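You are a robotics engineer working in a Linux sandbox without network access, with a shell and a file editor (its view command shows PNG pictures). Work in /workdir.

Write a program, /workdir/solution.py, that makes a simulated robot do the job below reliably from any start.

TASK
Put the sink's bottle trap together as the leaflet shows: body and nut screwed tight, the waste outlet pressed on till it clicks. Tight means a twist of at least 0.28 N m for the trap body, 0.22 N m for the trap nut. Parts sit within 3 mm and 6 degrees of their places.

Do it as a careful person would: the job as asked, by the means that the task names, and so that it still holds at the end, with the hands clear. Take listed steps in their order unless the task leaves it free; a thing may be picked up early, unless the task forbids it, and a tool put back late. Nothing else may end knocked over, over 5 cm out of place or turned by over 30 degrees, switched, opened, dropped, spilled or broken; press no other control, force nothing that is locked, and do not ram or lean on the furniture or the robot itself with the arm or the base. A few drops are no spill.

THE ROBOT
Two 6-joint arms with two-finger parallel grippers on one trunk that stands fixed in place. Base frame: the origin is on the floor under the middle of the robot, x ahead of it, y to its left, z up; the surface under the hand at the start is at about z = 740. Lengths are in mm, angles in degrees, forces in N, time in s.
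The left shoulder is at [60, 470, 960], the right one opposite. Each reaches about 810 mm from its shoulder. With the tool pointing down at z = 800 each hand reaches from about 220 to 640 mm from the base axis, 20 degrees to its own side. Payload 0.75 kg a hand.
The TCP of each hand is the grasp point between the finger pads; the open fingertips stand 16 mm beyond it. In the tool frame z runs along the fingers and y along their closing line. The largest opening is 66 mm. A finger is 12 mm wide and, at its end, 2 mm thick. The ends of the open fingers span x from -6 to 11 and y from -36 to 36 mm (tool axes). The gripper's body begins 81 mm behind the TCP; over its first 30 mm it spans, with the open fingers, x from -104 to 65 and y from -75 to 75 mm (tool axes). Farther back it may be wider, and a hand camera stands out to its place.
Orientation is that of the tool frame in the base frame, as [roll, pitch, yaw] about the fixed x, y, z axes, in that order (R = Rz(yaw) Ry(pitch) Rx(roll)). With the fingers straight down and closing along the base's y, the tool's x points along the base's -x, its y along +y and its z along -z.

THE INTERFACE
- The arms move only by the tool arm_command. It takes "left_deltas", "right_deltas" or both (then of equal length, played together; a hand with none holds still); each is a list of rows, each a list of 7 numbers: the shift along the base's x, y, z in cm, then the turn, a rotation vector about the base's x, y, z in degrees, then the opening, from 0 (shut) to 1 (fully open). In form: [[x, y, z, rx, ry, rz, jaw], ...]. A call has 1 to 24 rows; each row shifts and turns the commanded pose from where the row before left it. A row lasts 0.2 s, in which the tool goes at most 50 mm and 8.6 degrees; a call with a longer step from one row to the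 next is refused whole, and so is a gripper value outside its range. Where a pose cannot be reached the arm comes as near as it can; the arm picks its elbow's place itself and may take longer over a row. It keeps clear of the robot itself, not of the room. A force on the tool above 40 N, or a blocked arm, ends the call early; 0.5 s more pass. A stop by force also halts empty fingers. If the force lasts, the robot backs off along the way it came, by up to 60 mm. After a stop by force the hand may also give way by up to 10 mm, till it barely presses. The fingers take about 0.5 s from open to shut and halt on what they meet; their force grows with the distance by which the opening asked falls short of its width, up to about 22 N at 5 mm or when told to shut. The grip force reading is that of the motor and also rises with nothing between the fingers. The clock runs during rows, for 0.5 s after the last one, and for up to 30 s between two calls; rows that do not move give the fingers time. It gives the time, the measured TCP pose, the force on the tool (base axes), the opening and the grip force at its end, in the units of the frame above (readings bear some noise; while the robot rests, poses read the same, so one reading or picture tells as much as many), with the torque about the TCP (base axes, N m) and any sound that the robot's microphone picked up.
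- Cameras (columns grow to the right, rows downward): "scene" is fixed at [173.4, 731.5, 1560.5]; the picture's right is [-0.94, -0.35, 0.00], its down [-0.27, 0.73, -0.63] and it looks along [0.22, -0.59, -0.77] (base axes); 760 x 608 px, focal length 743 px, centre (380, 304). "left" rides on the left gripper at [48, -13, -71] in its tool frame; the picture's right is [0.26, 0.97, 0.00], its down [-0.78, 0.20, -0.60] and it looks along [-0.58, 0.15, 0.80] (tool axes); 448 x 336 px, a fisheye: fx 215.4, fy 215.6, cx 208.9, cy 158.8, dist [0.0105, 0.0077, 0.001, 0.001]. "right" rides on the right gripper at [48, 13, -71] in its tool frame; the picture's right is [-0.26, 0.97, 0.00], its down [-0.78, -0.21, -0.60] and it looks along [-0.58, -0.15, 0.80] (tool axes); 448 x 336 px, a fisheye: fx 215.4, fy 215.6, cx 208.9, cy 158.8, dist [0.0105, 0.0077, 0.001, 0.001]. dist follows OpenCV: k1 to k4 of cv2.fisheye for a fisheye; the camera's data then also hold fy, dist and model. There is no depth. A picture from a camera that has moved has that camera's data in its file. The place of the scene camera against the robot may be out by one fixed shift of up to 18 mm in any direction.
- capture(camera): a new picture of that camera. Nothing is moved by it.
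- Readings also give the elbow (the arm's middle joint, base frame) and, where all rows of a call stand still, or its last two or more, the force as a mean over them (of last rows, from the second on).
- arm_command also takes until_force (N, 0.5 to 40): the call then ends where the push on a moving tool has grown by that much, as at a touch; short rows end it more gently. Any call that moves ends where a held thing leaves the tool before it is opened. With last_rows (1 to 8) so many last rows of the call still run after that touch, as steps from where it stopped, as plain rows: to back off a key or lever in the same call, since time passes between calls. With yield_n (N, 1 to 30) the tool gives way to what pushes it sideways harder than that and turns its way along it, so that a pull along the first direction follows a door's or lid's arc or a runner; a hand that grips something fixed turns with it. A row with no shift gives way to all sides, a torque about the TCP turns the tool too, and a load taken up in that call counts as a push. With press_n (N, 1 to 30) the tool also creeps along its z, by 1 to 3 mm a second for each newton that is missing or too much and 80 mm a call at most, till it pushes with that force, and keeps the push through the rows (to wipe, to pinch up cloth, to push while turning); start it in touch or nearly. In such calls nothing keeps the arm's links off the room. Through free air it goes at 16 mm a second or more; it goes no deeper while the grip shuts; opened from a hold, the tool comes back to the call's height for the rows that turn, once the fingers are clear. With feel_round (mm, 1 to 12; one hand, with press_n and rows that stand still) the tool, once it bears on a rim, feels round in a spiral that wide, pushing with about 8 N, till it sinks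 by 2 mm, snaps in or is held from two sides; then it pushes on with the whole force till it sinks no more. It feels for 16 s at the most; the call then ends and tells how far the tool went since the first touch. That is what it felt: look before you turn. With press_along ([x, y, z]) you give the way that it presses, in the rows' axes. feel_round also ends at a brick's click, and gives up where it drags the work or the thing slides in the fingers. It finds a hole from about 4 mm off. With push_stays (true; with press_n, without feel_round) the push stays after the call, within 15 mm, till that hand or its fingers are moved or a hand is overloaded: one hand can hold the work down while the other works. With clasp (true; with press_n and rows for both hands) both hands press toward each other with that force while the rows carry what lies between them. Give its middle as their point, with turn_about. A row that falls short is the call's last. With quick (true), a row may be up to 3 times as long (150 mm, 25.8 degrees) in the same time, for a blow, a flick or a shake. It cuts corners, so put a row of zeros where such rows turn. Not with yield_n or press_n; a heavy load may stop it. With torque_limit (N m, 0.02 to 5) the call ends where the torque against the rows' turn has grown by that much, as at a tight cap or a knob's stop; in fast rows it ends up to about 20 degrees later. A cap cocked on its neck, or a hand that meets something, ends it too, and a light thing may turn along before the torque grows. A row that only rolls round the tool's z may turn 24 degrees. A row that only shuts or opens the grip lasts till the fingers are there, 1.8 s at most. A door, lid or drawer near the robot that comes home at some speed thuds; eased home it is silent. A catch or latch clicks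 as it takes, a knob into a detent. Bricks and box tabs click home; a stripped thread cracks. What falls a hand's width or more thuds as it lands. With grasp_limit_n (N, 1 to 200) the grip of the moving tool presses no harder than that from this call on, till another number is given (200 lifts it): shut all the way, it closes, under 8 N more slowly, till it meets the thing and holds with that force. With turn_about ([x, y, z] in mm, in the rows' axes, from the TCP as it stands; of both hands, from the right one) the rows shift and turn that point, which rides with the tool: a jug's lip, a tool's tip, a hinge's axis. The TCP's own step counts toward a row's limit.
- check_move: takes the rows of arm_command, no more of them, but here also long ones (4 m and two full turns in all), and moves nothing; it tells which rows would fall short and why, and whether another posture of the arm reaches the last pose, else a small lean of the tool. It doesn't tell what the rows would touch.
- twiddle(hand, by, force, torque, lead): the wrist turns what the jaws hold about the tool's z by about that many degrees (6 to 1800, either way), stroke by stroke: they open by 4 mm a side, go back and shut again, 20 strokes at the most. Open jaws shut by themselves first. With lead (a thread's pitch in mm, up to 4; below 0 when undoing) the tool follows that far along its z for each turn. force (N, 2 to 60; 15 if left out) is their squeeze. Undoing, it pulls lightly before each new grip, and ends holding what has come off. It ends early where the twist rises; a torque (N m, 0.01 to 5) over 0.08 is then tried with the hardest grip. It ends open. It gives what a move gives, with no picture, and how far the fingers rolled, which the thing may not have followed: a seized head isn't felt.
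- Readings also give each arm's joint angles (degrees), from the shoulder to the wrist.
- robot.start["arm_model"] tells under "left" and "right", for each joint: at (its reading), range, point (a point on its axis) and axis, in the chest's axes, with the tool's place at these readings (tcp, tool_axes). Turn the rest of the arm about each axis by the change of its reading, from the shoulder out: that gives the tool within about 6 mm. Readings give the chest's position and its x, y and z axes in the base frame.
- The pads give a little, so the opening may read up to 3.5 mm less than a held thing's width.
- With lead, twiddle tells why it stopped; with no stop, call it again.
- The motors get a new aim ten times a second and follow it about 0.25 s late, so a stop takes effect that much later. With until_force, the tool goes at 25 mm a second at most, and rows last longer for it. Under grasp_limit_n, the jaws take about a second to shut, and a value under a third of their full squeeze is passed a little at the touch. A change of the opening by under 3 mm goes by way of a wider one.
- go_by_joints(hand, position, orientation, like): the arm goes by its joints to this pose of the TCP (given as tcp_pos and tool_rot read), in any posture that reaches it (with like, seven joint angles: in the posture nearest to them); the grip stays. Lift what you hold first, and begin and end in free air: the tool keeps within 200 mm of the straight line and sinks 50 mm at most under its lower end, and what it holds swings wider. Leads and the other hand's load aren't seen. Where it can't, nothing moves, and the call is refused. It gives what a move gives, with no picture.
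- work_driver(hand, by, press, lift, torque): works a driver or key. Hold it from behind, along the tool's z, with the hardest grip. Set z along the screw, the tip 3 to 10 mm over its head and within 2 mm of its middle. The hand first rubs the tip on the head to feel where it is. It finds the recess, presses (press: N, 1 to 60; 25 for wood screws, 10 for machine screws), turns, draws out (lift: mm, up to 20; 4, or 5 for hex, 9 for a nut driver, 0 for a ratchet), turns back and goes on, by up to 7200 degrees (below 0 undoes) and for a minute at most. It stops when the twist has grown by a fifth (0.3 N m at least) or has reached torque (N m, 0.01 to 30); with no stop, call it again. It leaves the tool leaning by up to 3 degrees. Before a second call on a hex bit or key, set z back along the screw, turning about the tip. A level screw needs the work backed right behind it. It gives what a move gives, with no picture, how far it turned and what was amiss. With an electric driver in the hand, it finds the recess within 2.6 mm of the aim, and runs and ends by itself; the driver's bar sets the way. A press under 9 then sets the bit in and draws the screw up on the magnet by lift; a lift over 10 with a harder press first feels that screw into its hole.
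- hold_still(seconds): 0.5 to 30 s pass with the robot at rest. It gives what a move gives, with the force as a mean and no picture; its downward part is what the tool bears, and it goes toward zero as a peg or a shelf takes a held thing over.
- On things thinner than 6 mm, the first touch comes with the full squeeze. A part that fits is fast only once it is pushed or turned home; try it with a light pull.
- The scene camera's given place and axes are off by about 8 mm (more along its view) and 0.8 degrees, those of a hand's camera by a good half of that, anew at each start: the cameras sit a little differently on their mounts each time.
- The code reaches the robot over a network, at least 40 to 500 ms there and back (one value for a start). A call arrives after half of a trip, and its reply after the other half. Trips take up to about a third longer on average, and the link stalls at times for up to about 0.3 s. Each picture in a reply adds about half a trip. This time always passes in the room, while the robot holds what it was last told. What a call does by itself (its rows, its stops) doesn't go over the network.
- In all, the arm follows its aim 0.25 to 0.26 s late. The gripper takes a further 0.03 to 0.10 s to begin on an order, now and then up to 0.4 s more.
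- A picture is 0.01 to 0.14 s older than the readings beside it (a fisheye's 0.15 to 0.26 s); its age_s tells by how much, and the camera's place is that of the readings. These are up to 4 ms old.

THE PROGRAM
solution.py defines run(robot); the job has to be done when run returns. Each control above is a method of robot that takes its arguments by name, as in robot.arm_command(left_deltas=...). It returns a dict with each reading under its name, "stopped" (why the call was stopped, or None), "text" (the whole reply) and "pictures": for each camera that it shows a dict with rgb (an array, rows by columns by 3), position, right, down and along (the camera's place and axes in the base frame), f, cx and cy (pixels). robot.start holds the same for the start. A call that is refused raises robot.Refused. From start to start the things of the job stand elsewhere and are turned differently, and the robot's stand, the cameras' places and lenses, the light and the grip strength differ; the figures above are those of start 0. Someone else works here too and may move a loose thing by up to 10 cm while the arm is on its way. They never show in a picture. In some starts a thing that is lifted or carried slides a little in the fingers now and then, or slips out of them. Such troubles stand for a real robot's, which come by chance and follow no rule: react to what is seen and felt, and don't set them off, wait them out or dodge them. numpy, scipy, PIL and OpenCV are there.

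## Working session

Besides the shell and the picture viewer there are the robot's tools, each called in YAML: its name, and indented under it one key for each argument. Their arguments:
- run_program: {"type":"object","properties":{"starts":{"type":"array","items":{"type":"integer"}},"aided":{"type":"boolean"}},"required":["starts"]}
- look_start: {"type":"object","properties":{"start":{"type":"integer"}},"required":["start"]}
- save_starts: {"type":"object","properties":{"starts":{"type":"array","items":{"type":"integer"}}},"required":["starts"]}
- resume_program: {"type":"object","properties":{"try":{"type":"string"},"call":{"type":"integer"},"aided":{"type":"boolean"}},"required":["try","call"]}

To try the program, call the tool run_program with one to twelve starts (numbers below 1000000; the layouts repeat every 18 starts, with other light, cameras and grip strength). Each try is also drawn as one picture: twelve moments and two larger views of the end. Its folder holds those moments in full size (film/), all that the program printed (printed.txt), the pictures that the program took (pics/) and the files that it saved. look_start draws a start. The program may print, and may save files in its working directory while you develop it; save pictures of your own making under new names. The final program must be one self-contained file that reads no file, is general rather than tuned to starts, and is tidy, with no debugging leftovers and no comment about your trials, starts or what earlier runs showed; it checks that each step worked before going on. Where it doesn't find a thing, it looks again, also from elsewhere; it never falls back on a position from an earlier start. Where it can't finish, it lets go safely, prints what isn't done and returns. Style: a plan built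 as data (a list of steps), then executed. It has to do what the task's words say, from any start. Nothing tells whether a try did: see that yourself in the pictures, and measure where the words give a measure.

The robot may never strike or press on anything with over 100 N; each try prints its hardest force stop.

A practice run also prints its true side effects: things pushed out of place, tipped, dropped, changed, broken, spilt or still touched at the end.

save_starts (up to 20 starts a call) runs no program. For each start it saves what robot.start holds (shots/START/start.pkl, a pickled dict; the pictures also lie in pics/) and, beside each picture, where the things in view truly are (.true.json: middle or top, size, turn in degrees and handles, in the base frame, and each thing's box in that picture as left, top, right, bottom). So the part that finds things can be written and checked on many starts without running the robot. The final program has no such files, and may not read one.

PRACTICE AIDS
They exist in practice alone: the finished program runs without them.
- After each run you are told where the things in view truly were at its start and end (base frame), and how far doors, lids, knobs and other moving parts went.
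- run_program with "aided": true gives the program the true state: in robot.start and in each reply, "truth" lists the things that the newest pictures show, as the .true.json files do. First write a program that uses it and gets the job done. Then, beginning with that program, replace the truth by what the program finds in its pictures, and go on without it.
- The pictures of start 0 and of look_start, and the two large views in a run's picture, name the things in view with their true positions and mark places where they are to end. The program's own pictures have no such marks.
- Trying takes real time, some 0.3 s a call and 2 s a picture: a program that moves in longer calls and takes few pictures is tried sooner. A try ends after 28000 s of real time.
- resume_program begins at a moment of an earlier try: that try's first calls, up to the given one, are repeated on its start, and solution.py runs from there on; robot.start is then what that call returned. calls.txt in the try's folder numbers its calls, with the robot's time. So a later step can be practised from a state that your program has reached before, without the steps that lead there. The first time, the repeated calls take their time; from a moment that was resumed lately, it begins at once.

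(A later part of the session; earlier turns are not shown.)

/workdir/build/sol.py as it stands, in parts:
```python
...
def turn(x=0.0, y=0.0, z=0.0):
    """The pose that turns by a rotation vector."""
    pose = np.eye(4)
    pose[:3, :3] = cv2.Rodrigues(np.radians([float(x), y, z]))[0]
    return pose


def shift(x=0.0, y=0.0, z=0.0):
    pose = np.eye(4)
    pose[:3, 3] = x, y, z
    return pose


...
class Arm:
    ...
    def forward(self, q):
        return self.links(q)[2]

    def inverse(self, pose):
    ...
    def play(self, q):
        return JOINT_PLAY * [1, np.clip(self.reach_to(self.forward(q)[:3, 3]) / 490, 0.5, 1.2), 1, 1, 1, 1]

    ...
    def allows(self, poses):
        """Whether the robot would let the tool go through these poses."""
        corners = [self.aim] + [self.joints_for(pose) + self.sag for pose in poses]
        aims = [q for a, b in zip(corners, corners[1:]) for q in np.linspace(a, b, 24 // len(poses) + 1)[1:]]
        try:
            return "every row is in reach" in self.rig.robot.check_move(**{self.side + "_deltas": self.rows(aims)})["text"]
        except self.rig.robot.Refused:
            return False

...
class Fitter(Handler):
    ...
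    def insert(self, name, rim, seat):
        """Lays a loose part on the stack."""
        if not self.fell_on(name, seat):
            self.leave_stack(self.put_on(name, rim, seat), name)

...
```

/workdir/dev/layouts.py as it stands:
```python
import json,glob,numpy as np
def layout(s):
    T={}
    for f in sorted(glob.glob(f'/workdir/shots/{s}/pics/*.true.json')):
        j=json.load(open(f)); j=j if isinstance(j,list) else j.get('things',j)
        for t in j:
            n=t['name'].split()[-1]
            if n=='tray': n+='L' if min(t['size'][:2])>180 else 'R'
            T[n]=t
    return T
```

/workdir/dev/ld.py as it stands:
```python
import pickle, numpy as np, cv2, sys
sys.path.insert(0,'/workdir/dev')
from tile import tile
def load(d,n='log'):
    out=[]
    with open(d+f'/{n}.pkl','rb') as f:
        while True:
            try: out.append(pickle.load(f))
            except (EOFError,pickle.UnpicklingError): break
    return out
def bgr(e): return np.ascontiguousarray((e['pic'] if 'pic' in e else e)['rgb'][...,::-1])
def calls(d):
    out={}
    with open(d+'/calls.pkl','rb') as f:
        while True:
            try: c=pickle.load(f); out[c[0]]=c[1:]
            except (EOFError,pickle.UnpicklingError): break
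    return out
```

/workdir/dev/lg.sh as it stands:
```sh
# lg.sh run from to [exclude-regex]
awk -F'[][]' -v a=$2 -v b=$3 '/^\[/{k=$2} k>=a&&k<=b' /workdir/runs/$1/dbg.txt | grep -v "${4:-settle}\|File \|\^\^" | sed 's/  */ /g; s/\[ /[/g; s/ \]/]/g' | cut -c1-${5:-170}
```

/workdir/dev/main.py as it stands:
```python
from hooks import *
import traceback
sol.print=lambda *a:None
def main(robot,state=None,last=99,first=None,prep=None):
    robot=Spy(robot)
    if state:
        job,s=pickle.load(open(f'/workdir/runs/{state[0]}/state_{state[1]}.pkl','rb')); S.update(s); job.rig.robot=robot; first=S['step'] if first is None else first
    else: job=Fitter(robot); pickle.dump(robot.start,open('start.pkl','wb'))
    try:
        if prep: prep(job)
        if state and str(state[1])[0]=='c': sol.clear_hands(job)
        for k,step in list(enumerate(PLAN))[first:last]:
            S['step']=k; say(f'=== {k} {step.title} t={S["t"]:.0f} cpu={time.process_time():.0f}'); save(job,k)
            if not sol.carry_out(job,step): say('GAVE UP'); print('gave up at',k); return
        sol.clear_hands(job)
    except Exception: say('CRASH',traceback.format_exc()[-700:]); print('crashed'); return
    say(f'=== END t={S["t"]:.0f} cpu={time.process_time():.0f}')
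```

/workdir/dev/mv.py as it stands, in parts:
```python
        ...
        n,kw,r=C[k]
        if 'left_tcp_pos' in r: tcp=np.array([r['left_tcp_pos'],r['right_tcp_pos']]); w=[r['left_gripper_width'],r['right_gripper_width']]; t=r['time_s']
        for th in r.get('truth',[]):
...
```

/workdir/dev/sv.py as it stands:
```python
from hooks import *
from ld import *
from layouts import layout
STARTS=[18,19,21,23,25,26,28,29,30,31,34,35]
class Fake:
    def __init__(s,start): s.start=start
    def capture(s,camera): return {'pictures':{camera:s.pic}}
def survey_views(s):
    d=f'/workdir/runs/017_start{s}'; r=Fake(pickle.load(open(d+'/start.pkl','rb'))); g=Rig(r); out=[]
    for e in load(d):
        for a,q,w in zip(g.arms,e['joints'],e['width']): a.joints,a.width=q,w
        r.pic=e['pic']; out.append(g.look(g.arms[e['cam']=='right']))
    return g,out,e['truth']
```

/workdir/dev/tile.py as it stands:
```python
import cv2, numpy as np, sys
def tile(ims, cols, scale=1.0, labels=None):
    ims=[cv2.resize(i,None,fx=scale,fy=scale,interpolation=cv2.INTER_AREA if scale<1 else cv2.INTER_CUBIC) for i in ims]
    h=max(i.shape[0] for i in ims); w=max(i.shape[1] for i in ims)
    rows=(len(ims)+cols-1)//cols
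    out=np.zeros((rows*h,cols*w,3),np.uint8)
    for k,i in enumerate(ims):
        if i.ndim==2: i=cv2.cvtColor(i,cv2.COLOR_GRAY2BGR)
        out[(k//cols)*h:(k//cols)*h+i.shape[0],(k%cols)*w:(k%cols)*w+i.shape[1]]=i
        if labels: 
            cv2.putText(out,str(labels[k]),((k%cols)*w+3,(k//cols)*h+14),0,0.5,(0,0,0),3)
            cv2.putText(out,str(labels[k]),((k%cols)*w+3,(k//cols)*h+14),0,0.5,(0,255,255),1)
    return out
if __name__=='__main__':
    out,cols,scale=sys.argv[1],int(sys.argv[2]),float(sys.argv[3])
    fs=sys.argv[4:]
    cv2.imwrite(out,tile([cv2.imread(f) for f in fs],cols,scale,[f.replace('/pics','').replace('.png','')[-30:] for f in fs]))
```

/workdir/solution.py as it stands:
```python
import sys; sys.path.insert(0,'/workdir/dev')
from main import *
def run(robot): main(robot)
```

run_program:
  starts: [109,111,116,118,120,124,123,110,112,114,117,121]
  aided: true

```text
start 109: the program ran to its end; ended at 565 s after 292 calls; force stops 0; side effects: none; picture: runs/020_start109/film.png
truly, at the start (base frame, mm): trap cup middle [533.0, 184.0, 773.0], turned -43.0 degrees; black trap seal middle [417.0, 397.0, 754.0], turned -90.0 degrees; inlet pipe middle [381.0, -7.0, 794.0], turned 24.0 degrees; red washer middle [446.0, 150.0, 744.0], turned 102.0 degrees; waste sieve middle [313.0, 151.0, 758.0], turned 167.0 degrees; trap body middle [530.0, 389.0, 786.0], turned -29.0 degrees; trap nut middle [405.0, -157.0, 752.0], turned -154.0 degrees; waste outlet middle [538.0, -178.0, 761.0], turned -175.0 degrees; blue tray middle [482.0, 363.0, 746.0], turned -90.0 degrees; blue tray middle [458.0, -25.0, 746.0], turned -90.0 degrees; bottle trap leaflet middle [748.0, 279.0, 873.0], turned -86.0 degrees
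truly, at the end (base frame, mm): trap cup middle [429.0, 183.0, 773.0], turned 81.0 degrees; black trap seal middle [428.0, 182.0, 794.0], turned 80.0 degrees; inlet pipe middle [429.0, 183.0, 886.0], turned 41.0 degrees; red washer middle [451.0, 135.0, 744.0], turned 113.0 degrees; waste sieve middle [313.0, 151.0, 758.0], turned 167.0 degrees; trap body middle [434.0, 196.0, 838.0], turned 69.0 degrees; trap nut middle [405.0, -157.0, 752.0], turned -154.0 degrees; waste outlet middle [538.0, -178.0, 761.0], turned -175.0 degrees; blue tray middle [482.0, 363.0, 746.0], turned -90.0 degrees
gave up at 6

start 111: the program ran to its end; ended at 909 s after 497 calls; force stops 0; side effects: none; picture: runs/020_start111/film.png
truly, at the start (base frame, mm): trap cup middle [482.0, 104.0, 773.0], turned -96.0 degrees; black trap seal middle [393.0, 350.0, 754.0], turned -90.0 degrees; inlet pipe middle [427.0, -183.0, 790.0], turned 120.0 degrees; red washer middle [343.0, 431.0, 744.0], turned 163.0 degrees; waste sieve middle [529.0, -210.0, 758.0], turned -111.0 degrees; trap body middle [385.0, 98.0, 782.0], turned 59.0 degrees; trap nut middle [552.0, -44.0, 756.0], turned 101.0 degrees; waste outlet middle [579.0, 46.0, 761.0], turned -105.0 degrees; blue tray middle [458.0, -75.0, 746.0], turned -90.0 degrees; blue tray middle [458.0, 315.0, 746.0], turned -90.0 degrees
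truly, at the end (base frame, mm): trap cup middle [383.0, -9.0, 783.0], turned 138.0 degrees; black trap seal middle [383.0, -14.0, 803.0], turned -132.0 degrees; inlet pipe middle [427.0, -183.0, 790.0], turned 120.0 degrees; red washer middle [343.0, 431.0, 744.0], turned 163.0 degrees; waste sieve middle [529.0, -210.0, 758.0], turned -111.0 degrees; trap body middle [389.0, -38.0, 842.0], turned -68.0 degrees; trap nut middle [553.0, -43.0, 756.0], turned 101.0 degrees; waste outlet middle [579.0, 46.0, 761.0], turned -105.0 degrees; blue tray middle [458.0, 315.0, 746.0], turned -90.0 degrees; blue tray middle [459.0, -74.0, 746.0], turned -90.0 degrees
gave up at 4

start 116: the program ran to its end; ended at 1261 s after 778 calls; force stops 0; side effects: none; picture: runs/020_start116/film.png
truly, at the start (base frame, mm): trap cup middle [463.0, 209.0, 773.0], turned -28.0 degrees; black trap seal middle [266.0, 414.0, 754.0], turned -94.0 degrees; inlet pipe middle [372.0, 234.0, 790.0], turned -29.0 degrees; red washer middle [405.0, 107.0, 744.0], turned 162.0 degrees; waste sieve middle [345.0, -8.0, 762.0], turned -29.0 degrees; trap body middle [376.0, 320.0, 786.0], turned 173.0 degrees; trap nut middle [310.0, 87.0, 752.0], turned 108.0 degrees; waste outlet middle [506.0, -116.0, 761.0], turned -4.0 degrees; blue tray middle [358.0, -25.0, 746.0], turned -90.0 degrees; blue tray middle [329.0, 375.0, 746.0], turned -94.0 degrees; bottle trap leaflet middle [646.0, 311.0, 873.0], turned -92.0 degrees
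truly, at the end (base frame, mm): trap cup middle [328.0, -312.0, 773.0], turned 156.0 degrees; black trap seal middle [328.0, -312.0, 794.0], turned 72.0 degrees; inlet pipe middle [328.0, -311.0, 886.0], turned -88.0 degrees; trap body middle [334.0, -325.0, 838.0], turned -65.0 degrees; trap nut middle [328.0, -312.0, 881.0], turned 45.0 degrees; waste outlet middle [328.0, -311.0, 941.0], turned -20.0 degrees; blue tray middle [329.0, 375.0, 746.0], turned -94.0 degrees; bottle trap leaflet middle [646.0, 311.0, 873.0], turned -92.0 degrees; blue tray middle [364.0, -27.0, 746.0], turned -91.0 degrees
gave up at 10

start 118: the program ran to its end; ended at 1107 s after 645 calls; force stops 0; side effects: none; picture: runs/020_start118/film.png
truly, at the start (base frame, mm): trap cup middle [523.0, 5.0, 773.0], turned 81.0 degrees; black trap seal middle [337.0, 316.0, 754.0], turned -88.0 degrees; inlet pipe middle [302.0, 27.0, 790.0], turned 137.0 degrees; red washer middle [516.0, 146.0, 744.0], turned -91.0 degrees; waste sieve middle [389.0, 29.0, 758.0], turned -137.0 degrees; trap body middle [443.0, 346.0, 786.0], turned 2.0 degrees; trap nut middle [357.0, 109.0, 752.0], turned -123.0 degrees; waste outlet middle [570.0, -106.0, 761.0], turned 43.0 degrees; blue tray middle [347.0, -144.0, 746.0], turned -96.0 degrees; blue tray middle [403.0, 283.0, 746.0], turned -88.0 degrees; bottle trap leaflet middle [717.0, 203.0, 873.0], turned -88.0 degrees
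truly, at the end (base frame, mm): trap cup middle [428.0, -179.0, 777.0], turned 99.0 degrees; black trap seal middle [429.0, -180.0, 798.0], turned 67.0 degrees; inlet pipe middle [428.0, -179.0, 890.0], turned 113.0 degrees; waste sieve middle [428.0, -179.0, 963.0], turned -156.0 degrees; trap body middle [438.0, -191.0, 842.0], turned -51.0 degrees; trap nut middle [428.0, -179.0, 885.0], turned -166.0 degrees; waste outlet middle [428.0, -179.0, 945.0], turned 45.0 degrees; blue tray middle [403.0, 283.0, 746.0], turned -88.0 degrees; blue tray middle [348.0, -146.0, 746.0], turned -95.0 degrees

start 120: the program ran to its end; ended at 1085 s after 608 calls; force stops 1, the hardest at 44 N; side effects: none; picture: runs/020_start120/film.png
truly, at the start (base frame, mm): trap cup middle [512.0, 49.0, 773.0], turned 14.0 degrees; black trap seal middle [366.0, 317.0, 754.0], turned -96.0 degrees; inlet pipe middle [555.0, -107.0, 790.0], turned 172.0 degrees; red washer middle [304.0, 118.0, 744.0], turned -44.0 degrees; waste sieve middle [424.0, -79.0, 762.0], turned -180.0 degrees; trap body middle [401.0, 96.0, 782.0], turned 43.0 degrees; trap nut middle [283.0, 14.0, 752.0], turned 72.0 degrees; waste outlet middle [527.0, -283.0, 761.0], turned 81.0 degrees; blue tray middle [408.0, -125.0, 746.0], turned -90.0 degrees; blue tray middle [427.0, 275.0, 746.0], turned -96.0 degrees; bottle trap leaflet middle [706.0, 223.0, 873.0], turned -82.0 degrees
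truly, at the end (base frame, mm): trap cup middle [479.0, -173.0, 774.0], turned 62.0 degrees; black trap seal middle [461.0, -163.0, 773.0], turned -120.0 degrees; inlet pipe middle [380.0, -117.0, 773.0], turned -120.0 degrees; waste sieve middle [426.0, -66.0, 762.0], turned -157.0 degrees; trap body middle [428.0, -131.0, 781.0], turned 61.0 degrees; trap nut middle [385.0, -120.0, 773.0], turned 60.0 degrees; waste outlet middle [332.0, -89.0, 773.0], turned -122.0 degrees; blue tray middle [427.0, 275.0, 746.0], turned -96.0 degrees; blue tray middle [409.0, -125.0, 746.0], turned -90.0 degrees
gave up at 10

start 124: the program ran to its end; ended at 922 s after 588 calls; force stops 0; side effects: none; picture: runs/020_start124/film.png
truly, at the start (base frame, mm): trap cup middle [327.0, 172.0, 773.0], turned -84.0 degrees; black trap seal middle [402.0, 371.0, 754.0], turned -94.0 degrees; inlet pipe middle [540.0, 77.0, 790.0], turned -17.0 degrees; red washer middle [337.0, 61.0, 744.0], turned -107.0 degrees; waste sieve middle [425.0, -60.0, 762.0], turned 112.0 degrees; trap body middle [455.0, 120.0, 782.0], turned -74.0 degrees; trap nut middle [462.0, -231.0, 752.0], turned -74.0 degrees; waste outlet middle [555.0, 151.0, 761.0], turned -100.0 degrees; blue tray middle [453.0, -78.0, 746.0], turned -91.0 degrees; blue tray middle [464.0, 332.0, 746.0], turned -94.0 degrees
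truly, at the end (base frame, mm): trap cup middle [356.0, 206.0, 773.0], turned 81.0 degrees; black trap seal middle [356.0, 206.0, 794.0], turned 102.0 degrees; inlet pipe middle [356.0, 206.0, 886.0], turned -20.0 degrees; waste sieve middle [356.0, 207.0, 959.0], turned 124.0 degrees; trap body middle [360.0, 220.0, 838.0], turned 75.0 degrees; trap nut middle [356.0, 206.0, 881.0], turned -122.0 degrees; waste outlet middle [356.0, 206.0, 941.0], turned -109.0 degrees; blue tray middle [464.0, 332.0, 746.0], turned -94.0 degrees; blue tray middle [453.0, -78.0, 746.0], turned -91.0 degrees

start 123: the program ran to its end; ended at 783 s after 451 calls; force stops 0; side effects: none; picture: runs/020_start123/film.png
truly, at the start (base frame, mm): trap cup middle [459.0, 3.0, 773.0], turned -41.0 degrees; black trap seal middle [307.0, 259.0, 754.0], turned -80.0 degrees; inlet pipe middle [357.0, -214.0, 794.0], turned 81.0 degrees; red washer middle [211.0, 15.0, 744.0], turned 88.0 degrees; waste sieve middle [392.0, -335.0, 758.0], turned -102.0 degrees; trap body middle [412.0, 267.0, 786.0], turned 38.0 degrees; trap nut middle [337.0, 41.0, 752.0], turned -98.0 degrees; waste outlet middle [527.0, -222.0, 761.0], turned 13.0 degrees; blue tray middle [377.0, 236.0, 746.0], turned -80.0 degrees; blue tray middle [358.0, -175.0, 746.0], turned -90.0 degrees; bottle trap leaflet middle [670.0, 129.0, 873.0], turned -88.0 degrees
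truly, at the end (base frame, mm): trap cup middle [415.0, 85.0, 773.0], turned 8.0 degrees; black trap seal middle [415.0, 85.0, 794.0], turned 19.0 degrees; inlet pipe middle [415.0, 85.0, 886.0], turned 113.0 degrees; red washer middle [211.0, 15.0, 744.0], turned 88.0 degrees; waste sieve middle [392.0, -335.0, 758.0], turned -102.0 degrees; trap body middle [421.0, 98.0, 838.0], turned 66.0 degrees; trap nut middle [337.0, 40.0, 752.0], turned -99.0 degrees; waste outlet middle [527.0, -222.0, 761.0], turned 13.0 degrees; blue tray middle [376.0, 236.0, 746.0], turned -80.0 degrees; blue tray middle [358.0, -175.0, 746.0], turned -90.0 degrees
gave up at 6

start 110: the program ran to its end; ended at 1541 s after 1023 calls; force stops 0; side effects: none; picture: runs/020_start110/film.png
truly, at the start (base frame, mm): trap cup middle [437.0, 70.0, 773.0], turned -110.0 degrees; black trap seal middle [293.0, 300.0, 754.0], turned -96.0 degrees; inlet pipe middle [515.0, -203.0, 790.0], turned -64.0 degrees; red washer middle [272.0, -5.0, 744.0], turned -63.0 degrees; waste sieve middle [455.0, -26.0, 758.0], turned 35.0 degrees; trap body middle [454.0, 279.0, 786.0], turned -61.0 degrees; trap nut middle [283.0, 75.0, 752.0], turned 158.0 degrees; waste outlet middle [301.0, -224.0, 765.0], turned -158.0 degrees; blue tray middle [354.0, 258.0, 746.0], turned -96.0 degrees; blue tray middle [344.0, -196.0, 746.0], turned -82.0 degrees; bottle trap leaflet middle [643.0, 138.0, 873.0], turned -83.0 degrees
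truly, at the end (base frame, mm): trap cup middle [403.0, 87.0, 773.0], turned 48.0 degrees; black trap seal middle [403.0, 87.0, 794.0], turned 97.0 degrees; inlet pipe middle [404.0, 87.0, 886.0], turned -36.0 degrees; red washer middle [217.0, 9.0, 744.0], turned -62.0 degrees; waste sieve middle [455.0, -26.0, 758.0], turned 35.0 degrees; trap body middle [409.0, 100.0, 838.0], turned 67.0 degrees; trap nut middle [283.0, 75.0, 752.0], turned 158.0 degrees; waste outlet middle [301.0, -224.0, 765.0], turned -158.0 degrees; blue tray middle [354.0, 258.0, 746.0], turned -96.0 degrees; blue tray middle [344.0, -196.0, 746.0], turned -82.0 degrees
gave up at 6

start 112: the program ran to its end; ended at 684 s after 440 calls; force stops 0; side effects: none; picture: runs/020_start112/film.png
truly, at the start (base frame, mm): trap cup middle [531.0, 24.0, 773.0], turned 31.0 degrees; black trap seal middle [288.0, 322.0, 754.0], turned -88.0 degrees; inlet pipe middle [513.0, -89.0, 794.0], turned -12.0 degrees; red washer middle [496.0, 129.0, 744.0], turned 94.0 degrees; waste sieve middle [441.0, 25.0, 758.0], turned 137.0 degrees; trap body middle [382.0, 312.0, 786.0], turned -115.0 degrees; trap nut middle [303.0, 95.0, 752.0], turned 19.0 degrees; waste outlet middle [562.0, -194.0, 761.0], turned 106.0 degrees; blue tray middle [354.0, 289.0, 746.0], turned -88.0 degrees; blue tray middle [409.0, -131.0, 746.0], turned -88.0 degrees
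truly, at the end (base frame, mm): trap cup middle [351.0, -3.0, 773.0], turned 16.0 degrees; black trap seal middle [351.0, -3.0, 794.0], turned -66.0 degrees; inlet pipe middle [513.0, -89.0, 794.0], turned -12.0 degrees; red washer middle [496.0, 129.0, 744.0], turned 94.0 degrees; waste sieve middle [441.0, 25.0, 758.0], turned 137.0 degrees; trap body middle [413.0, 535.0, 765.0], turned 27.0 degrees; trap nut middle [303.0, 95.0, 752.0], turned 19.0 degrees; waste outlet middle [562.0, -194.0, 761.0], turned 106.0 degrees; blue tray middle [354.0, 289.0, 746.0], turned -88.0 degrees; blue tray middle [409.0, -131.0, 746.0], turned -88.0 degrees
gave up at 3

start 114: the program ran to its end; ended at 967 s after 586 calls; force stops 0; side effects: none; picture: runs/020_start114/film.png
truly, at the start (base frame, mm): trap cup middle [317.0, -11.0, 773.0], turned 124.0 degrees; black trap seal middle [391.0, 270.0, 754.0], turned -96.0 degrees; inlet pipe middle [436.0, 31.0, 790.0], turned -102.0 degrees; red washer middle [310.0, 72.0, 744.0], turned -147.0 degrees; waste sieve middle [382.0, -234.0, 762.0], turned -43.0 degrees; trap body middle [548.0, 177.0, 786.0], turned 30.0 degrees; trap nut middle [627.0, -141.0, 752.0], turned -23.0 degrees; waste outlet middle [567.0, -323.0, 761.0], turned 58.0 degrees; blue tray middle [458.0, -175.0, 746.0], turned -90.0 degrees; blue tray middle [452.0, 229.0, 746.0], turned -96.0 degrees
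truly, at the end (base frame, mm): trap cup middle [367.0, -17.0, 773.0], turned 108.0 degrees; black trap seal middle [367.0, -17.0, 794.0], turned -79.0 degrees; inlet pipe middle [367.0, -17.0, 886.0], turned -75.0 degrees; waste sieve middle [368.0, -17.0, 959.0], turned -20.0 degrees; trap body middle [376.0, -28.0, 838.0], turned -52.0 degrees; trap nut middle [367.0, -17.0, 881.0], turned 14.0 degrees; waste outlet middle [367.0, -17.0, 941.0], turned 97.0 degrees; blue tray middle [452.0, 229.0, 746.0], turned -96.0 degrees; blue tray middle [458.0, -176.0, 746.0], turned -89.0 degrees

start 117: the program ran to its end; ended at 1570 s after 1127 calls; force stops 0; side effects: none; picture: runs/020_start117/film.png
truly, at the start (base frame, mm): trap cup middle [388.0, 147.0, 773.0], turned -169.0 degrees; black trap seal middle [341.0, 361.0, 754.0], turned -93.0 degrees; inlet pipe middle [612.0, -89.0, 790.0], turned -156.0 degrees; red washer middle [292.0, 211.0, 744.0], turned 61.0 degrees; waste sieve middle [423.0, -184.0, 758.0], turned -168.0 degrees; trap body middle [420.0, 255.0, 786.0], turned -20.0 degrees; trap nut middle [563.0, -208.0, 752.0], turned -85.0 degrees; waste outlet middle [579.0, 110.0, 761.0], turned -175.0 degrees; blue tray middle [458.0, -75.0, 746.0], turned -90.0 degrees; blue tray middle [404.0, 323.0, 746.0], turned -93.0 degrees
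truly, at the end (base frame, mm): trap cup middle [400.0, 69.0, 773.0], turned -69.0 degrees; black trap seal middle [401.0, 70.0, 794.0], turned 50.0 degrees; inlet pipe middle [401.0, 70.0, 886.0], turned -139.0 degrees; waste sieve middle [423.0, -184.0, 758.0], turned -168.0 degrees; trap body middle [407.0, 82.0, 838.0], turned 62.0 degrees; trap nut middle [400.0, 69.0, 881.0], turned -100.0 degrees; waste outlet middle [401.0, 70.0, 941.0], turned 170.0 degrees; blue tray middle [404.0, 323.0, 746.0], turned -93.0 degrees; blue tray middle [458.0, -75.0, 746.0], turned -90.0 degrees
gave up at 10

start 121: the program ran to its end; ended at 882 s after 565 calls; force stops 0; side effects: none; picture: runs/020_start121/film.png
truly, at the start (base frame, mm): trap cup middle [396.0, 90.0, 773.0], turned 177.0 degrees; black trap seal middle [284.0, 345.0, 754.0], turned -88.0 degrees; inlet pipe middle [443.0, -189.0, 790.0], turned -138.0 degrees; red washer middle [234.0, 153.0, 744.0], turned 23.0 degrees; waste sieve middle [301.0, 43.0, 758.0], turned -135.0 degrees; trap body middle [400.0, 299.0, 786.0], turned 100.0 degrees; trap nut middle [475.0, 127.0, 752.0], turned -169.0 degrees; waste outlet middle [333.0, -204.0, 761.0], turned 87.0 degrees; blue tray middle [358.0, -75.0, 746.0], turned -90.0 degrees; blue tray middle [351.0, 312.0, 746.0], turned -88.0 degrees; bottle trap leaflet middle [654.0, 253.0, 873.0], turned -90.0 degrees
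truly, at the end (base frame, mm): trap cup middle [401.0, 66.0, 773.0], turned -173.0 degrees; black trap seal middle [401.0, 66.0, 794.0], turned -60.0 degrees; inlet pipe middle [401.0, 67.0, 886.0], turned -115.0 degrees; waste sieve middle [401.0, 66.0, 959.0], turned -144.0 degrees; trap body middle [407.0, 80.0, 838.0], turned 67.0 degrees; trap nut middle [401.0, 66.0, 881.0], turned -110.0 degrees; waste outlet middle [401.0, 67.0, 941.0], turned 69.0 degrees; blue tray middle [351.0, 312.0, 746.0], turned -88.0 degrees; blue tray middle [358.0, -75.0, 746.0], turned -90.0 degrees; bottle trap leaflet middle [654.0, 253.0, 873.0], turned -90.0 degrees
```

```bash
cd /workdir; for s in 109 111 116 118 120 124 123 110 112 114 117 121; do echo "## $s"; grep "TROUBLE\|CRASH\|AGAIN\|heard" runs/020_start$s/dbg.txt | sed 's/; the commanded.*//; s/REPLY arm_command//; s/  */ /g' | cut -c1-130 | head -6; done
```

```text
## 109
[252] AGAIN [ -2. 1.4 132.2] F [-2.4 3. -0.5]
[275] TROUBLE no hand can get at the washer
[280] TROUBLE no hand can get at the washer
[284] TROUBLE no hand can get at the washer
[288] TROUBLE no hand can get at the washer
## 111
[151] TROUBLE the body is not in the fingers
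[152] TROUBLE clearing the left arm stopped short: stopped in row 1 (right hand): the held thing left the tool
[334] TROUBLE the body doesn't run down its thread
[417] TROUBLE the stack is not where it was
[435] TROUBLE the stack is not where it was
[466] TROUBLE the stack is not where it was
## 116
[387] AGAIN [ -0.7 -0.8 134.3] F [-2.4 -1.8 -0.2]
[432] AGAIN [ 0.6 1.2 191. ] F [-0.9 -0.4 2.8]
[676] AGAIN [ -0.9 -0.6 190.8] F [-1.5 -1. -0.1]
[684] {'heard': 'snap'}
[730] TROUBLE the sieve is not seen at its seat
[737] TROUBLE the stack is not where it was
## 118
[333] AGAIN [ 1.8 2.9 139.8] F [-2. -3.2 6.8]
[590] {'heard': 'snap'}
## 120
[309] AGAIN [ 2.3 2.6 193.7] F [-3. -2.8 6.3]
[332] AGAIN [ 1.4 1. 187.7] F [0.7 0.7 2.2]
[511] {'heard': 'snap'}
[520] TROUBLE the right arm stopped short: stopped in row 22 (right hand): the force on the tool passed its limit at 44 N (the rea
[521] {'heard': 'thud', 'stops so far': '1, the hardest at 44 N'}
[541] TROUBLE the right arm stopped short: out of reach
## 124
[288] AGAIN [ 0.9 -1.8 193.9] F [-2.4 2.7 7. ]
[491] AGAIN [ 1. -0.5 190.3] F [-2.5 1. -0.5]
[495] {'heard': 'snap'}
[570] TROUBLE the sieve is not seen at its seat
## 123
[78] TROUBLE the left arm stopped short: stopped in row 24 (left hand): the held thing left the tool
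[183] TROUBLE the body is not in the fingers
[398] TROUBLE the left arm stopped short: out of reach
[425] TROUBLE the left arm stopped short: out of reach
[436] TROUBLE the left arm stopped short: out of reach
[445] TROUBLE the left arm stopped short: out of reach
## 110
[240] AGAIN [ 2.1 2.1 143.6] F [-3.7 -4.2 7. ]
[256] AGAIN [ 1. 3.4 143.3] F [-3.5 -5.4 6.3]
[271] AGAIN [ 0.3 2.2 143.1] F [-1.4 -4.7 4.9]
[283] AGAIN [ 0.2 0.6 132.3] F [-1.6 -3.4 -0.4]
[341] TROUBLE the left arm stopped short: out of reach
[378] TROUBLE the right arm stopped short: out of reach
## 112
[105] TROUBLE the left arm stopped short: stopped in row 9 (left hand): the held thing left the tool
[216] TROUBLE the body can't be seen standing on the table
[326] TROUBLE the body can't be seen standing on the table
[435] TROUBLE the body can't be seen standing on the table
## 114
[536] {'heard': 'snap'}
## 117
[275] AGAIN [ 0.4 1.7 139.6] F [-4.1 -6.4 1.3]
[287] AGAIN [ 0.4 0.4 138.8] F [-3.6 -4.2 3.8]
[378] AGAIN [ 0.6 -0.7 165.7] F [-3.6 -5.7 -1.2]
[548] {'heard': 'snap'}
[678] TROUBLE the sieve could not be picked up
[825] TROUBLE the sieve could not be picked up
## 121
[250] AGAIN [ 5.5 3.6 138.5] F [ 2.7 3.7 10.7]
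[509] {'heard': 'snap'}
[541] AGAIN [ 1.8 0.9 212.2] F [-4.3 4.2 -1.4]
```

```bash
cd /workdir && X="settle\|press \|travel\|sight "; echo "#112"; sh dev/lg.sh 020_start112 90 120 "settle" 150 | head -14; echo "#123"; sh dev/lg.sh 020_start123 66 200 "$X" 150 | head -40; echo "#111"; sh dev/lg.sh 020_start111 105 175 "$X" 150 | head -30
```

```text
#112
[92] stack moved [0.5 -1.9 -0.2] err [1.3 1.2 1.9] tilt [0.3 -0.] q 0.85/327
[92] sits seal 0.91/131 seal [351. -3.] z792 yaw-66 t0 | cup [351. -3.] z740 yaw16 t0
[92] === 3 screw the body on t=163 cpu=26
[93] grasp body left cost 0.0 tilt 0 heading -24 goal -58 spot None body [382. 312.] z744 yaw-115 t0
[93] travel left [389. 325.2 868.8] level 874 spare 4 ends 13 28
[95] sight body moved [-1.3 -0.2 0.6] err [0.2 0.4 0.6] tilt [0.3 -0.8] yaw 0 q 0.86 226
[97] sight body moved [-0.4 -0.2 0.2] err [-0.3 0.4 0.7] tilt [0.3 -0.7] yaw 1 q 0.80 253
[103] shut body 38.1 miss [0.1 -0.6 0.3] F [0.1 0.4 1.3]
[104] travel left [360.7 -16.4 919.9] level 947 spare 4 ends 19 23
[105] REPLY arm_command {'stopped': 'stopped in row 9 (left hand): the held thing left the tool; the commanded pose is now the measured one', 'stopped
[105] TROUBLE the left arm stopped short: stopped in row 9 (left hand): the held thing left the tool; the commanded pose is now the measured one
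[109] travel left [300. 380. 1000.] level 958 spare 35 ends 60 60
[111] travel left [389.3 358.2 864.] level 874 spare 35 ends 60 60
[114] travel left [342.2 322.3 864.] level 864 spare 35 ends 60 60
#123
[66] grasp seal left cost 5.8 tilt 0 heading -89 goal -44 spot None seal [307. 259.] z752 yaw-80 t0
[76] shut seal 57.9 miss [-0.2 0.6 -0.5] F [-0.2 -0.1 2.]
[78] REPLY arm_command {'stopped': 'stopped in row 24 (left hand): the held thing left the tool; the commanded pose is now the measured one', 'stopped
[78] TROUBLE the left arm stopped short: stopped in row 24 (left hand): the held thing left the tool; the commanded pose is now the measured one
[86] stack moved [1. -0.5 -0.6] err [-0.1 1.8 0.8] tilt [-0. -0.2] q 0.72/301
[88] stack moved [-0.4 0.2 -0.1] err [-0.6 2.1 0.6] tilt [0.1 -0.2] q 0.72/302 0.66/311
[90] stack moved [-0.1 -0.4 -0.6] err [-0.7 1.5 -0.] tilt [-0.1 -0.2] q 0.69/303 0.62/312 0.70/306
[90] sits seal 0.55/128 0.42/132 0.54/128 seal [349. 94.] z740 yaw-71 t0 | cup [452. 87.] z740 yaw-39 t0
[100] find seal 0.83 [347.3 94.8 740.] err [-1.7 0.8 0.]
[101] grasp seal left cost 1.2 tilt 0 heading -85 goal -44 spot None seal [349. 94.] z740 yaw-71 t0
[116] shut seal 57.6 miss [0.8 1.3 -0.2] F [-7. 7.5 12.2]
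[119] load change [1.6 -0.9 -0.1] [-0.4 -0.3 -1.7] q 0.96 203 w 57.6
[119] stack moved [-0.6 0.7 1.5] err [-1.5 2.5 1.5] tilt [0.1 0.] q 0.84/130 rel [-14.8 15.1 83.8] [-15. 16. 84.]
[121] load change [0.3 -0.1 0.] [0. 0. 0.1] q 0.93 214 w 57.6
[121] stack moved [-0.1 0.1 -0.4] err [-1.5 2.6 1.1] tilt [0.1 -0.] q 0.81/139 0.86/189 rel [0.4 0.8 74.4] [1. 1. 74.]
[125] load change [0.2 0.1 -0.] [-0. 0. -0.] q 0.93 215 w 57.6
[125] stack moved [0.1 -0.2 -0.2] err [-1.2 2.4 0.9] tilt [0.1 -0.2] q 0.82/135 0.86/190 0.85/202 rel [0.3 -0.7 69.2] [0. 0. 69.]
[125] hover [0.3 -0.7 69.2]
[126] entered [-3.1 3.1 58.2] rim 66 F [-3.1 2.7 1.1]
[128] seated [0.3 -2.1 55.3] F [-4.2 3.7 4.9] seal [452. 85.] z795 yaw-30 t1 | cup [452. 86.] z740 yaw-40 t1
[133] stack moved [0.6 -2.8 0.4] err [-1.4 1.4 1.3] tilt [-0. -0.3] q 0.87/311
[133] sits seal 0.91/127 seal [453. 85.] z792 yaw-27 t0 | cup [453. 85.] z740 yaw-39 t0
[133] === 3 screw the body on t=241 cpu=28
[134] grasp body left cost 0.0 tilt 0 heading -32 goal -44 spot None body [412. 267.] z744 yaw38 t0
[142] shut body 38.6 miss [-0.3 -0.3 0.5] F [0.4 -0.6 3.3]
[146] load change [0.1 0.4 0.3] [-0.3 -0.1 1.] q 0.76 183 w 38.6
[146] stack moved [0.6 -0.3 0.7] err [-1.2 1.2 2.] tilt [0. 0.] q 0.94/127 rel [20.3 -17.6 77.8] [21. -19.4 79.]
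[148] load change [-0. -0.2 -0.3] [0.1 0. -0.2] q 0.75 186 w 38.6
[148] stack moved [-0.3 0.2 -0.1] err [-1.5 1.5 1.9] tilt [0. 0.] q 0.94/124 0.95/86 rel [3.5 -2.5 74.] [3. -2.4 75.]
[154] load change [0.1 -0.1 0.1] [-0.2 -0. 0.2] q 0.77 185 w 38.6
[154] stack moved [-0.6 0.5 -0.4] err [-1.2 1.1 1.5] tilt [0.1 0.2] q 0.93/126 0.92/92 0.79/78 rel [2.4 -2.6 72.] [2.9 -3.1 73.]
[162] hover [-0.8 0.2 70.]
[163] entered [-0.3 0. 63.7] rim 66 F [-2.7 3.2 1.3]
[166] seated [0.9 -0.4 63.5] F [-3.3 2.8 6.] body [466. 91.] z805 yaw25 t1 | cup [453. 85.] z740 yaw-39 t1
[169] stroke drop 2.3 F [-4.3 3.4 10.1] Mz 0.05 w 38.5 body [443. 76.] z803 yaw-135 t0 | cup [452. 86.] z740 yaw-42 t0
[173] stack moved [-2.7 1.6 -0.] err [-0.5 0.5 1.5] tilt [-0.1 0.] q 0.70/307
[183] gripped body 0.0 miss [-0.2 -0.7 13.2]
[183] TROUBLE the body is not in the fingers
[192] stack moved [0.1 1.3 0.4] err [-0.1 1.6 1.9] tilt [-0.2 -0.1] q 0.80/266
[194] stack moved [-1. -0.3 -0.2] err [-0.8 1.8 1.7] tilt [-0. -0.2] q 0.78/269 0.85/259
#111
[105] hover [0.4 -0.6 70.5]
[106] entered [-0.2 0.6 59.8] rim 66 F [-3.5 3.8 1.]
[111] seated [1.7 -1.8 51.4] F [-0.1 -0.5 5.2] seal [393. -66.] z796 yaw-39 t0 | cup [394. -66.] z744 yaw-129 t0
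[116] stack moved [1.9 -2.6 -0.4] err [-0.6 2.1 6.5] tilt [-0.4 -0.1] q 0.80/327
[116] sits seal 0.87/127 seal [393. -67.] z796 yaw-39 t0 | cup [394. -67.] z744 yaw-129 t0
[116] === 3 screw the body on t=218 cpu=27
[117] grasp body left cost 0.0 tilt 0 heading -50 goal -64 spot [290. 0. 740.] body [385. 98.] z740 yaw59 t0
[130] shut body 38.4 miss [-0.5 0.6 -0.] F [3.1 -3.5 -0.3]
[133] load change [-0.3 -0.4 -1.6] [-0. -0.5 4.8] q 0.80 236 w 38.4
[141] grasp body right cost 0.0 tilt 0 heading 64 goal 51 spot None body [302. 7.] z740 yaw47 t0
[150] shut body 38.9 miss [0.3 1.5 1.2] F [1.4 2.9 -0.7]
[151] TROUBLE the body is not in the fingers
[152] REPLY arm_command {'stopped': 'stopped in row 1 (right hand): the held thing left the tool; the commanded pose is now the measured one', 'stoppe
[152] TROUBLE clearing the left arm stopped short: stopped in row 1 (right hand): the held thing left the tool; the commanded pose is now the measured
[166] find body 0.71 [278.8 -23.4 740.] err [0.4 -2.5 0.]
[166] spout err [0.4 -2.5 0.] tilt [0. 0.] yaw 1
[167] grasp body right cost 0.0 tilt 0 heading 64 goal 51 spot None body [289. -11.] z740 yaw43 t0
[174] shut body 38.5 miss [-0.3 0.4 -0.5] F [0.2 1. 3.6]
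```

```bash
cd /workdir && cat > dev/mm.py <<'EOF'
import sys; sys.path.insert(0,'/workdir/dev')
from ld import *
d='/workdir/runs/'+sys.argv[1]; a,b=map(int,sys.argv[2:4]); C=calls(d)
f=lambda v,p=1:' '.join(f'{x:.{p}f}' for x in v)
first=True
for m in load(d,'moves'):
    if a<=m['call']<=b:
        r=C[m['call']][2]; s=m['side']
        if first: print('q',f(m['q'],0),'sag',f(m['sag'],2)); first=False
        print(m['call'],s[0],m['by'][:6],'n%d'%len(m['aims']),'|da',f(m['aims'][-1]-m['a0']),'|dq',f(m['q']-m['q0']),'|lag',f(m['aims'][-1]-m['q']),'|p',f(r[s+'_tcp_pos'],0),'|F',f(m['F'],0),'w%.0f'%r[s+'_gripper_width'])
EOF
python3 dev/mm.py 020_start123 172 183; python3 dev/mm.py 020_start111 146 152
```

```text
q 45 52 39 -1 94 161 sag 0.26 -0.76 1.09 -0.30 -0.65 0.29
172 l roll n18 |da 0.0 0.0 0.0 0.0 0.0 320.0 |dq 0.2 0.1 -0.4 -0.9 0.3 320.0 |lag 0.0 -4.1 8.0 0.4 -6.8 0.3 |p 454 81 895 |F -7 7 -1 w66
174 l follow n3 |da 0.6 -6.5 10.8 -0.1 -9.0 0.1 |dq 0.5 -6.2 12.3 -0.3 -10.0 0.2 |lag 0.2 -4.3 6.5 0.7 -5.9 0.2 |p 448 82 892 |F 6 -6 -1 w66
175 l settle n3 |da -0.2 0.3 -1.1 0.0 1.0 0.0 |dq -0.0 -0.1 -0.0 0.1 0.7 -0.0 |lag 0.0 -3.9 5.4 0.6 -5.6 0.2 |p 447 84 893 |F -1 0 -1 w66
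176 l settle n3 |da -0.2 0.1 -0.2 0.0 0.3 0.0 |dq -0.0 -0.0 -0.2 0.0 0.2 0.2 |lag -0.1 -3.9 5.4 0.6 -5.5 0.1 |p 447 84 894 |F -2 2 -2 w66
177 l settle n3 |da -0.2 0.0 -0.1 0.0 0.1 0.0 |dq 0.0 -0.0 -0.0 0.0 0.1 -0.0 |lag -0.3 -3.8 5.3 0.6 -5.5 0.1 |p 447 84 894 |F -0 1 -2 w66
178 l settle n3 |da -0.2 0.0 -0.0 0.0 0.0 0.0 |dq -0.0 -0.0 -0.1 0.0 0.0 -0.0 |lag -0.5 -3.8 5.5 0.5 -5.5 0.1 |p 447 84 895 |F -2 2 -3 w66
179 l settle n3 |da -0.2 0.0 -0.1 0.0 0.0 0.0 |dq -0.3 0.0 -1.3 0.1 1.0 -0.0 |lag -0.3 -3.8 6.7 0.5 -6.4 0.1 |p 450 84 902 |F -2 1 -1 w66
180 l settle n3 |da 0.7 0.0 -0.9 0.0 0.8 0.0 |dq 0.1 -0.1 -0.2 -0.0 0.4 0.2 |lag 0.4 -3.7 6.0 0.5 -6.0 -0.1 |p 449 85 904 |F -2 4 -1 w66
181 l settle n3 |da 0.0 0.0 0.1 0.0 0.0 0.0 |dq 0.1 -0.0 -0.1 -0.1 0.0 -0.0 |lag 0.4 -3.7 6.2 0.6 -6.0 -0.1 |p 449 84 904 |F -2 2 -2 w66
182 l settle n3 |da 0.0 0.0 -0.0 0.0 0.0 0.0 |dq 0.0 0.0 -0.1 0.0 0.0 0.0 |lag 0.3 -3.7 6.2 0.6 -6.1 -0.1 |p 449 84 904 |F -1 2 -1 w66
183 l set_ja n2 |da 0.0 0.0 0.0 0.0 0.0 0.0 |dq 0.0 -0.0 -0.0 0.1 -0.4 -0.0 |lag 0.3 -3.7 6.2 0.5 -5.7 -0.1 |p 450 82 904 |F 1 -1 -0 w0
q 64 42 72 -1 67 -2 sag -0.03 -1.09 -0.12 -0.06 -0.18 0.12
146 r follow n6 |da -0.1 3.3 1.3 0.3 -2.8 0.5 |dq -0.3 1.2 2.3 0.6 -3.3 0.2 |lag -0.2 -0.1 -0.4 -0.2 0.0 0.4 |p 294 -7 826 |F -1 2 1 w57
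147 r settle n3 |da 0.3 0.1 -0.6 0.0 0.0 0.0 |dq -0.0 0.3 0.0 -0.1 0.2 0.2 |lag 0.1 -0.4 -1.1 -0.1 -0.2 0.2 |p 293 -9 822 |F -2 -4 1 w57
148 r settle n3 |da 0.1 -1.5 -0.6 0.0 0.0 0.0 |dq 0.1 -0.0 -0.7 0.0 0.0 0.3 |lag 0.1 -1.8 -1.0 -0.1 -0.3 -0.1 |p 294 -5 826 |F 1 -1 -4 w57
149 r settle n3 |da 0.0 -0.1 0.0 0.0 0.0 0.0 |dq 0.0 0.0 -0.1 0.0 -0.0 0.0 |lag 0.1 -1.9 -0.8 -0.1 -0.2 -0.1 |p 294 -5 826 |F 1 2 -3 w57
150 r set_ja n2 |da 0.0 0.0 0.0 0.0 0.0 0.0 |dq 0.1 -0.2 0.0 0.0 -0.2 0.0 |lag 0.1 -1.7 -0.9 -0.1 -0.0 -0.1 |p 294 -4 828 |F 1 3 -1 w39
151 r follow n4 |da 0.0 -1.3 -0.7 -0.3 2.5 -0.6 |dq -0.0 -1.0 -0.6 -0.3 2.4 -0.4 |lag 0.1 -2.0 -0.9 -0.1 -0.0 -0.3 |p 294 -7 840 |F -0 0 -3 w29
```

```bash
cd /workdir && python3 - <<'EOF' | cut -c1-700 | head -30
import sys; sys.path.insert(0,'/workdir/dev')
from ld import *
seen=set()
for s in (123,110,109):
    C=calls(f'/workdir/runs/020_start{s}')
    for k,(n,kw,r) in C.items():
        if n=='check_move':
            key=r['text'][:25]
            if key not in seen: seen.add(key); print(s,k,repr(r['text']),[x for x in r if x not in('text','truth')][:3])
        for key in r:
            if 'reach' in key and n!='check_move' and (s,key) not in seen: seen.add((s,key)); print(s,k,key,r[key], r['left_tcp_pos'],r['left_joint angles'],r['right_tcp_pos'],r['right_joint angles'])
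EOF
grep -l "go_by_joints" runs/*/solution.py | head; grep -h -A3 "go_by_joints" runs/*/calls.txt | head -8 | cut -c1-200
```

```text
123 39 'every row is in reach' ['stopped', 'every row is in reach']
123 398 left hand out of reach, approached as far as the arm can row 3 (row 3: the arm would meet the robot's body; short by 3.0 mm and 0.0 degrees) [209.6, 13.6, 757.2] [68.8, 42.4, 0.0, 85.9, 9.2, 52.5, -104.8] [297.3, -382.6, 1006.5] [16.1, -9.1, 0.0, 112.0, 5.2, 92.2, 16.6]
110 341 left hand out of reach, approached as far as the arm can row 1 (row 1: the arm would meet the robot's body; short by 8.0 mm and 0.0 degrees) [218.8, 12.6, 794.2] [68.3, 38.6, 0.0, 84.6, 7.3, 57.2, -88.9] [304.1, -385.9, 999.3] [18.4, -9.6, 0.0, 113.3, 0.9, 88.4, 16.2]
110 348 "left hand would fall short: row 24 (row 24: the arm would meet the robot's body; short by 13.0 mm and 4.0 degrees; no clear posture reaches the last pose from here; it does with the tool turned by [13.0, 6.0, -2.0] degrees about the base axes)" ['stopped', 'left hand would fall short']
110 378 right hand out of reach, approached as far as the arm can row 6 (row 6: the arm would meet the robot's body; short by 8.0 mm and 0.0 degrees) [301.4, 388.5, 1004.4] [16.7, -8.8, 0.0, 111.9, 2.5, 91.5, 14.6] [214.3, 4.3, 798.6] [61.8, 37.6, 0.0, 90.5, 35.3, 49.8, -100.7]
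runs/006_start2/solution.py
runs/006_start5/solution.py
runs/007_start5/solution.py
1 1.6 s go_by_joints
--
1 1.6 s go_by_joints
--
1 1.6 s go_by_joints
2 3.3 s go_by_joints
3 4.5 s arm_command
4 5.5 s arm_command
```

```bash
cd /workdir && cat > dev/t9.py <<'EOF'
from sv import *
from scipy.optimize import least_squares
import glob
def data(d):
    r=Fake(pickle.load(open(d+'/start.pkl','rb'))); g=Rig.__new__(Rig); g.robot=r; arms={s:Arm(g,s) for s in('left','right')}
    C=calls(d); stop=min([k for k,c in C.items() if c[0]=='arm_command' and (c[2]['stopped'] or 'out of reach' in c[2]['text'])]+[9999])
    out={s:[] for s in arms}
    for m in load(d,'moves'):
        if m['call']>=stop or m['by']!='follow' or m['call']<5: continue
        A=np.vstack([m['a0'],m['aims']]); way=np.zeros(6); a=arms[m['side']]
        for j in range(6):
            x=A[::-1,j]-A[-1,j]; k=np.flatnonzero(np.abs(x)>[1.5,3.5,2.5,1.2,1.5,1.5][j])
            if len(k) and (np.sign(x[k[0]])*x[:k[0]]).min()>-.03: way[j]=-np.sign(x[k[0]])
        if abs(m['q'][4])>20: out[m['side']].append((a.forward(A[-1]),m['q'],way,m['call']))
    return arms,out,r.start
if __name__=='__main__':
    np.set_printoptions(precision=2); ALL=[]
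    for d in sorted(glob.glob('/workdir/runs/%s_start*'%sys.argv[1]))[:int(sys.argv[2])]:
        arms,D,st=data(d)
        for s,a in arms.items():
            if len(D[s])<25: continue
            q=np.array([e[1] for e in D[s]]); way=np.array([e[2] for e in D[s]]); play=np.array([a.play(x) for x in q])
            lag=lambda x:np.array([a.inverse(shift(*x[3:])@e[0]@turn(*x[:3])) for e in D[s]])-q
            f=lambda x:((lag(x)-JOINT_SAG-way*play)*np.abs(way)).ravel()
            R=least_squares(f,np.zeros(6),loss='soft_l1',f_scale=.2,diff_step=None,x_scale=[1,1,1,5,5,5])
            rms=lambda x:np.sqrt((f(x).reshape(-1,6)**2).sum(0)/np.abs(way).sum(0))
            print(d[-3:],s[0],len(q),R.x.round(1),rms(0*R.x),rms(R.x))
EOF
cd dev && python3 t9.py 020 7
```

```text
109 l 57 [-0.1 -0.  -0.   0.4  1.2 -0.3] [0.17 0.33 0.54 0.17 0.35 0.24] [0.18 0.39 0.35 0.18 0.29 0.21]
110 l 51 [ 0.1 -0.1  0.1  1.  -0.4  0.4] [0.19 0.45 0.39 0.14 0.41 0.38] [0.16 0.37 0.34 0.16 0.33 0.23]
110 r 34 [-0.3 -0.  -0.1 -0.6 -0.4  0.8] [0.23 0.66 0.75 0.31 0.49 0.42] [0.21 0.68 0.68 0.19 0.43 0.26]
111 l 29 [ 0.2 -0.1 -0.1  1.4 -0.7  0.5] [0.13 0.73 0.58 0.29 0.42 0.35] [0.12 0.56 0.41 0.15 0.29 0.21]
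112 l 25 [ 0.   0.2 -0.1 -1.   0.   0.3] [0.12 0.5  0.32 0.39 0.36 0.57] [0.07 0.5  0.31 0.19 0.28 0.27]
114 l 49 [ 0.2 -0.1  0.  -0.1  0.3  2.6] [0.19 0.44 0.32 0.4  0.5  0.23] [0.13 0.43 0.23 0.2  0.3  0.17]
114 r 93 [ 0.   0.1  0.2 -0.9 -0.3 -0.3] [0.17 0.4  0.7  0.12 0.31 0.28] [0.15 0.51 0.47 0.12 0.28 0.2 ]
116 l 57 [-0.   0.2  0.   0.4 -0.3 -0.2] [0.14 0.49 0.45 0.32 0.45 0.36] [0.12 0.39 0.47 0.28 0.31 0.34]
116 r 124 [-0.3 -0.   0.   0.6 -0.3  2.9] [0.34 0.5  0.63 0.26 0.69 0.38] [0.28 0.44 0.41 0.15 0.31 0.29]
117 l 80 [ 0.2 -0.1 -0.1  1.2 -0.5  1.3] [0.17 0.52 0.62 0.28 0.58 0.34] [0.15 0.39 0.47 0.14 0.36 0.25]
117 r 234 [-0.1  0.  -0.1 -0.5  0.2 -1.4] [0.12 0.32 0.37 0.26 0.32 0.35] [0.13 0.24 0.32 0.3  0.3  0.32]
```

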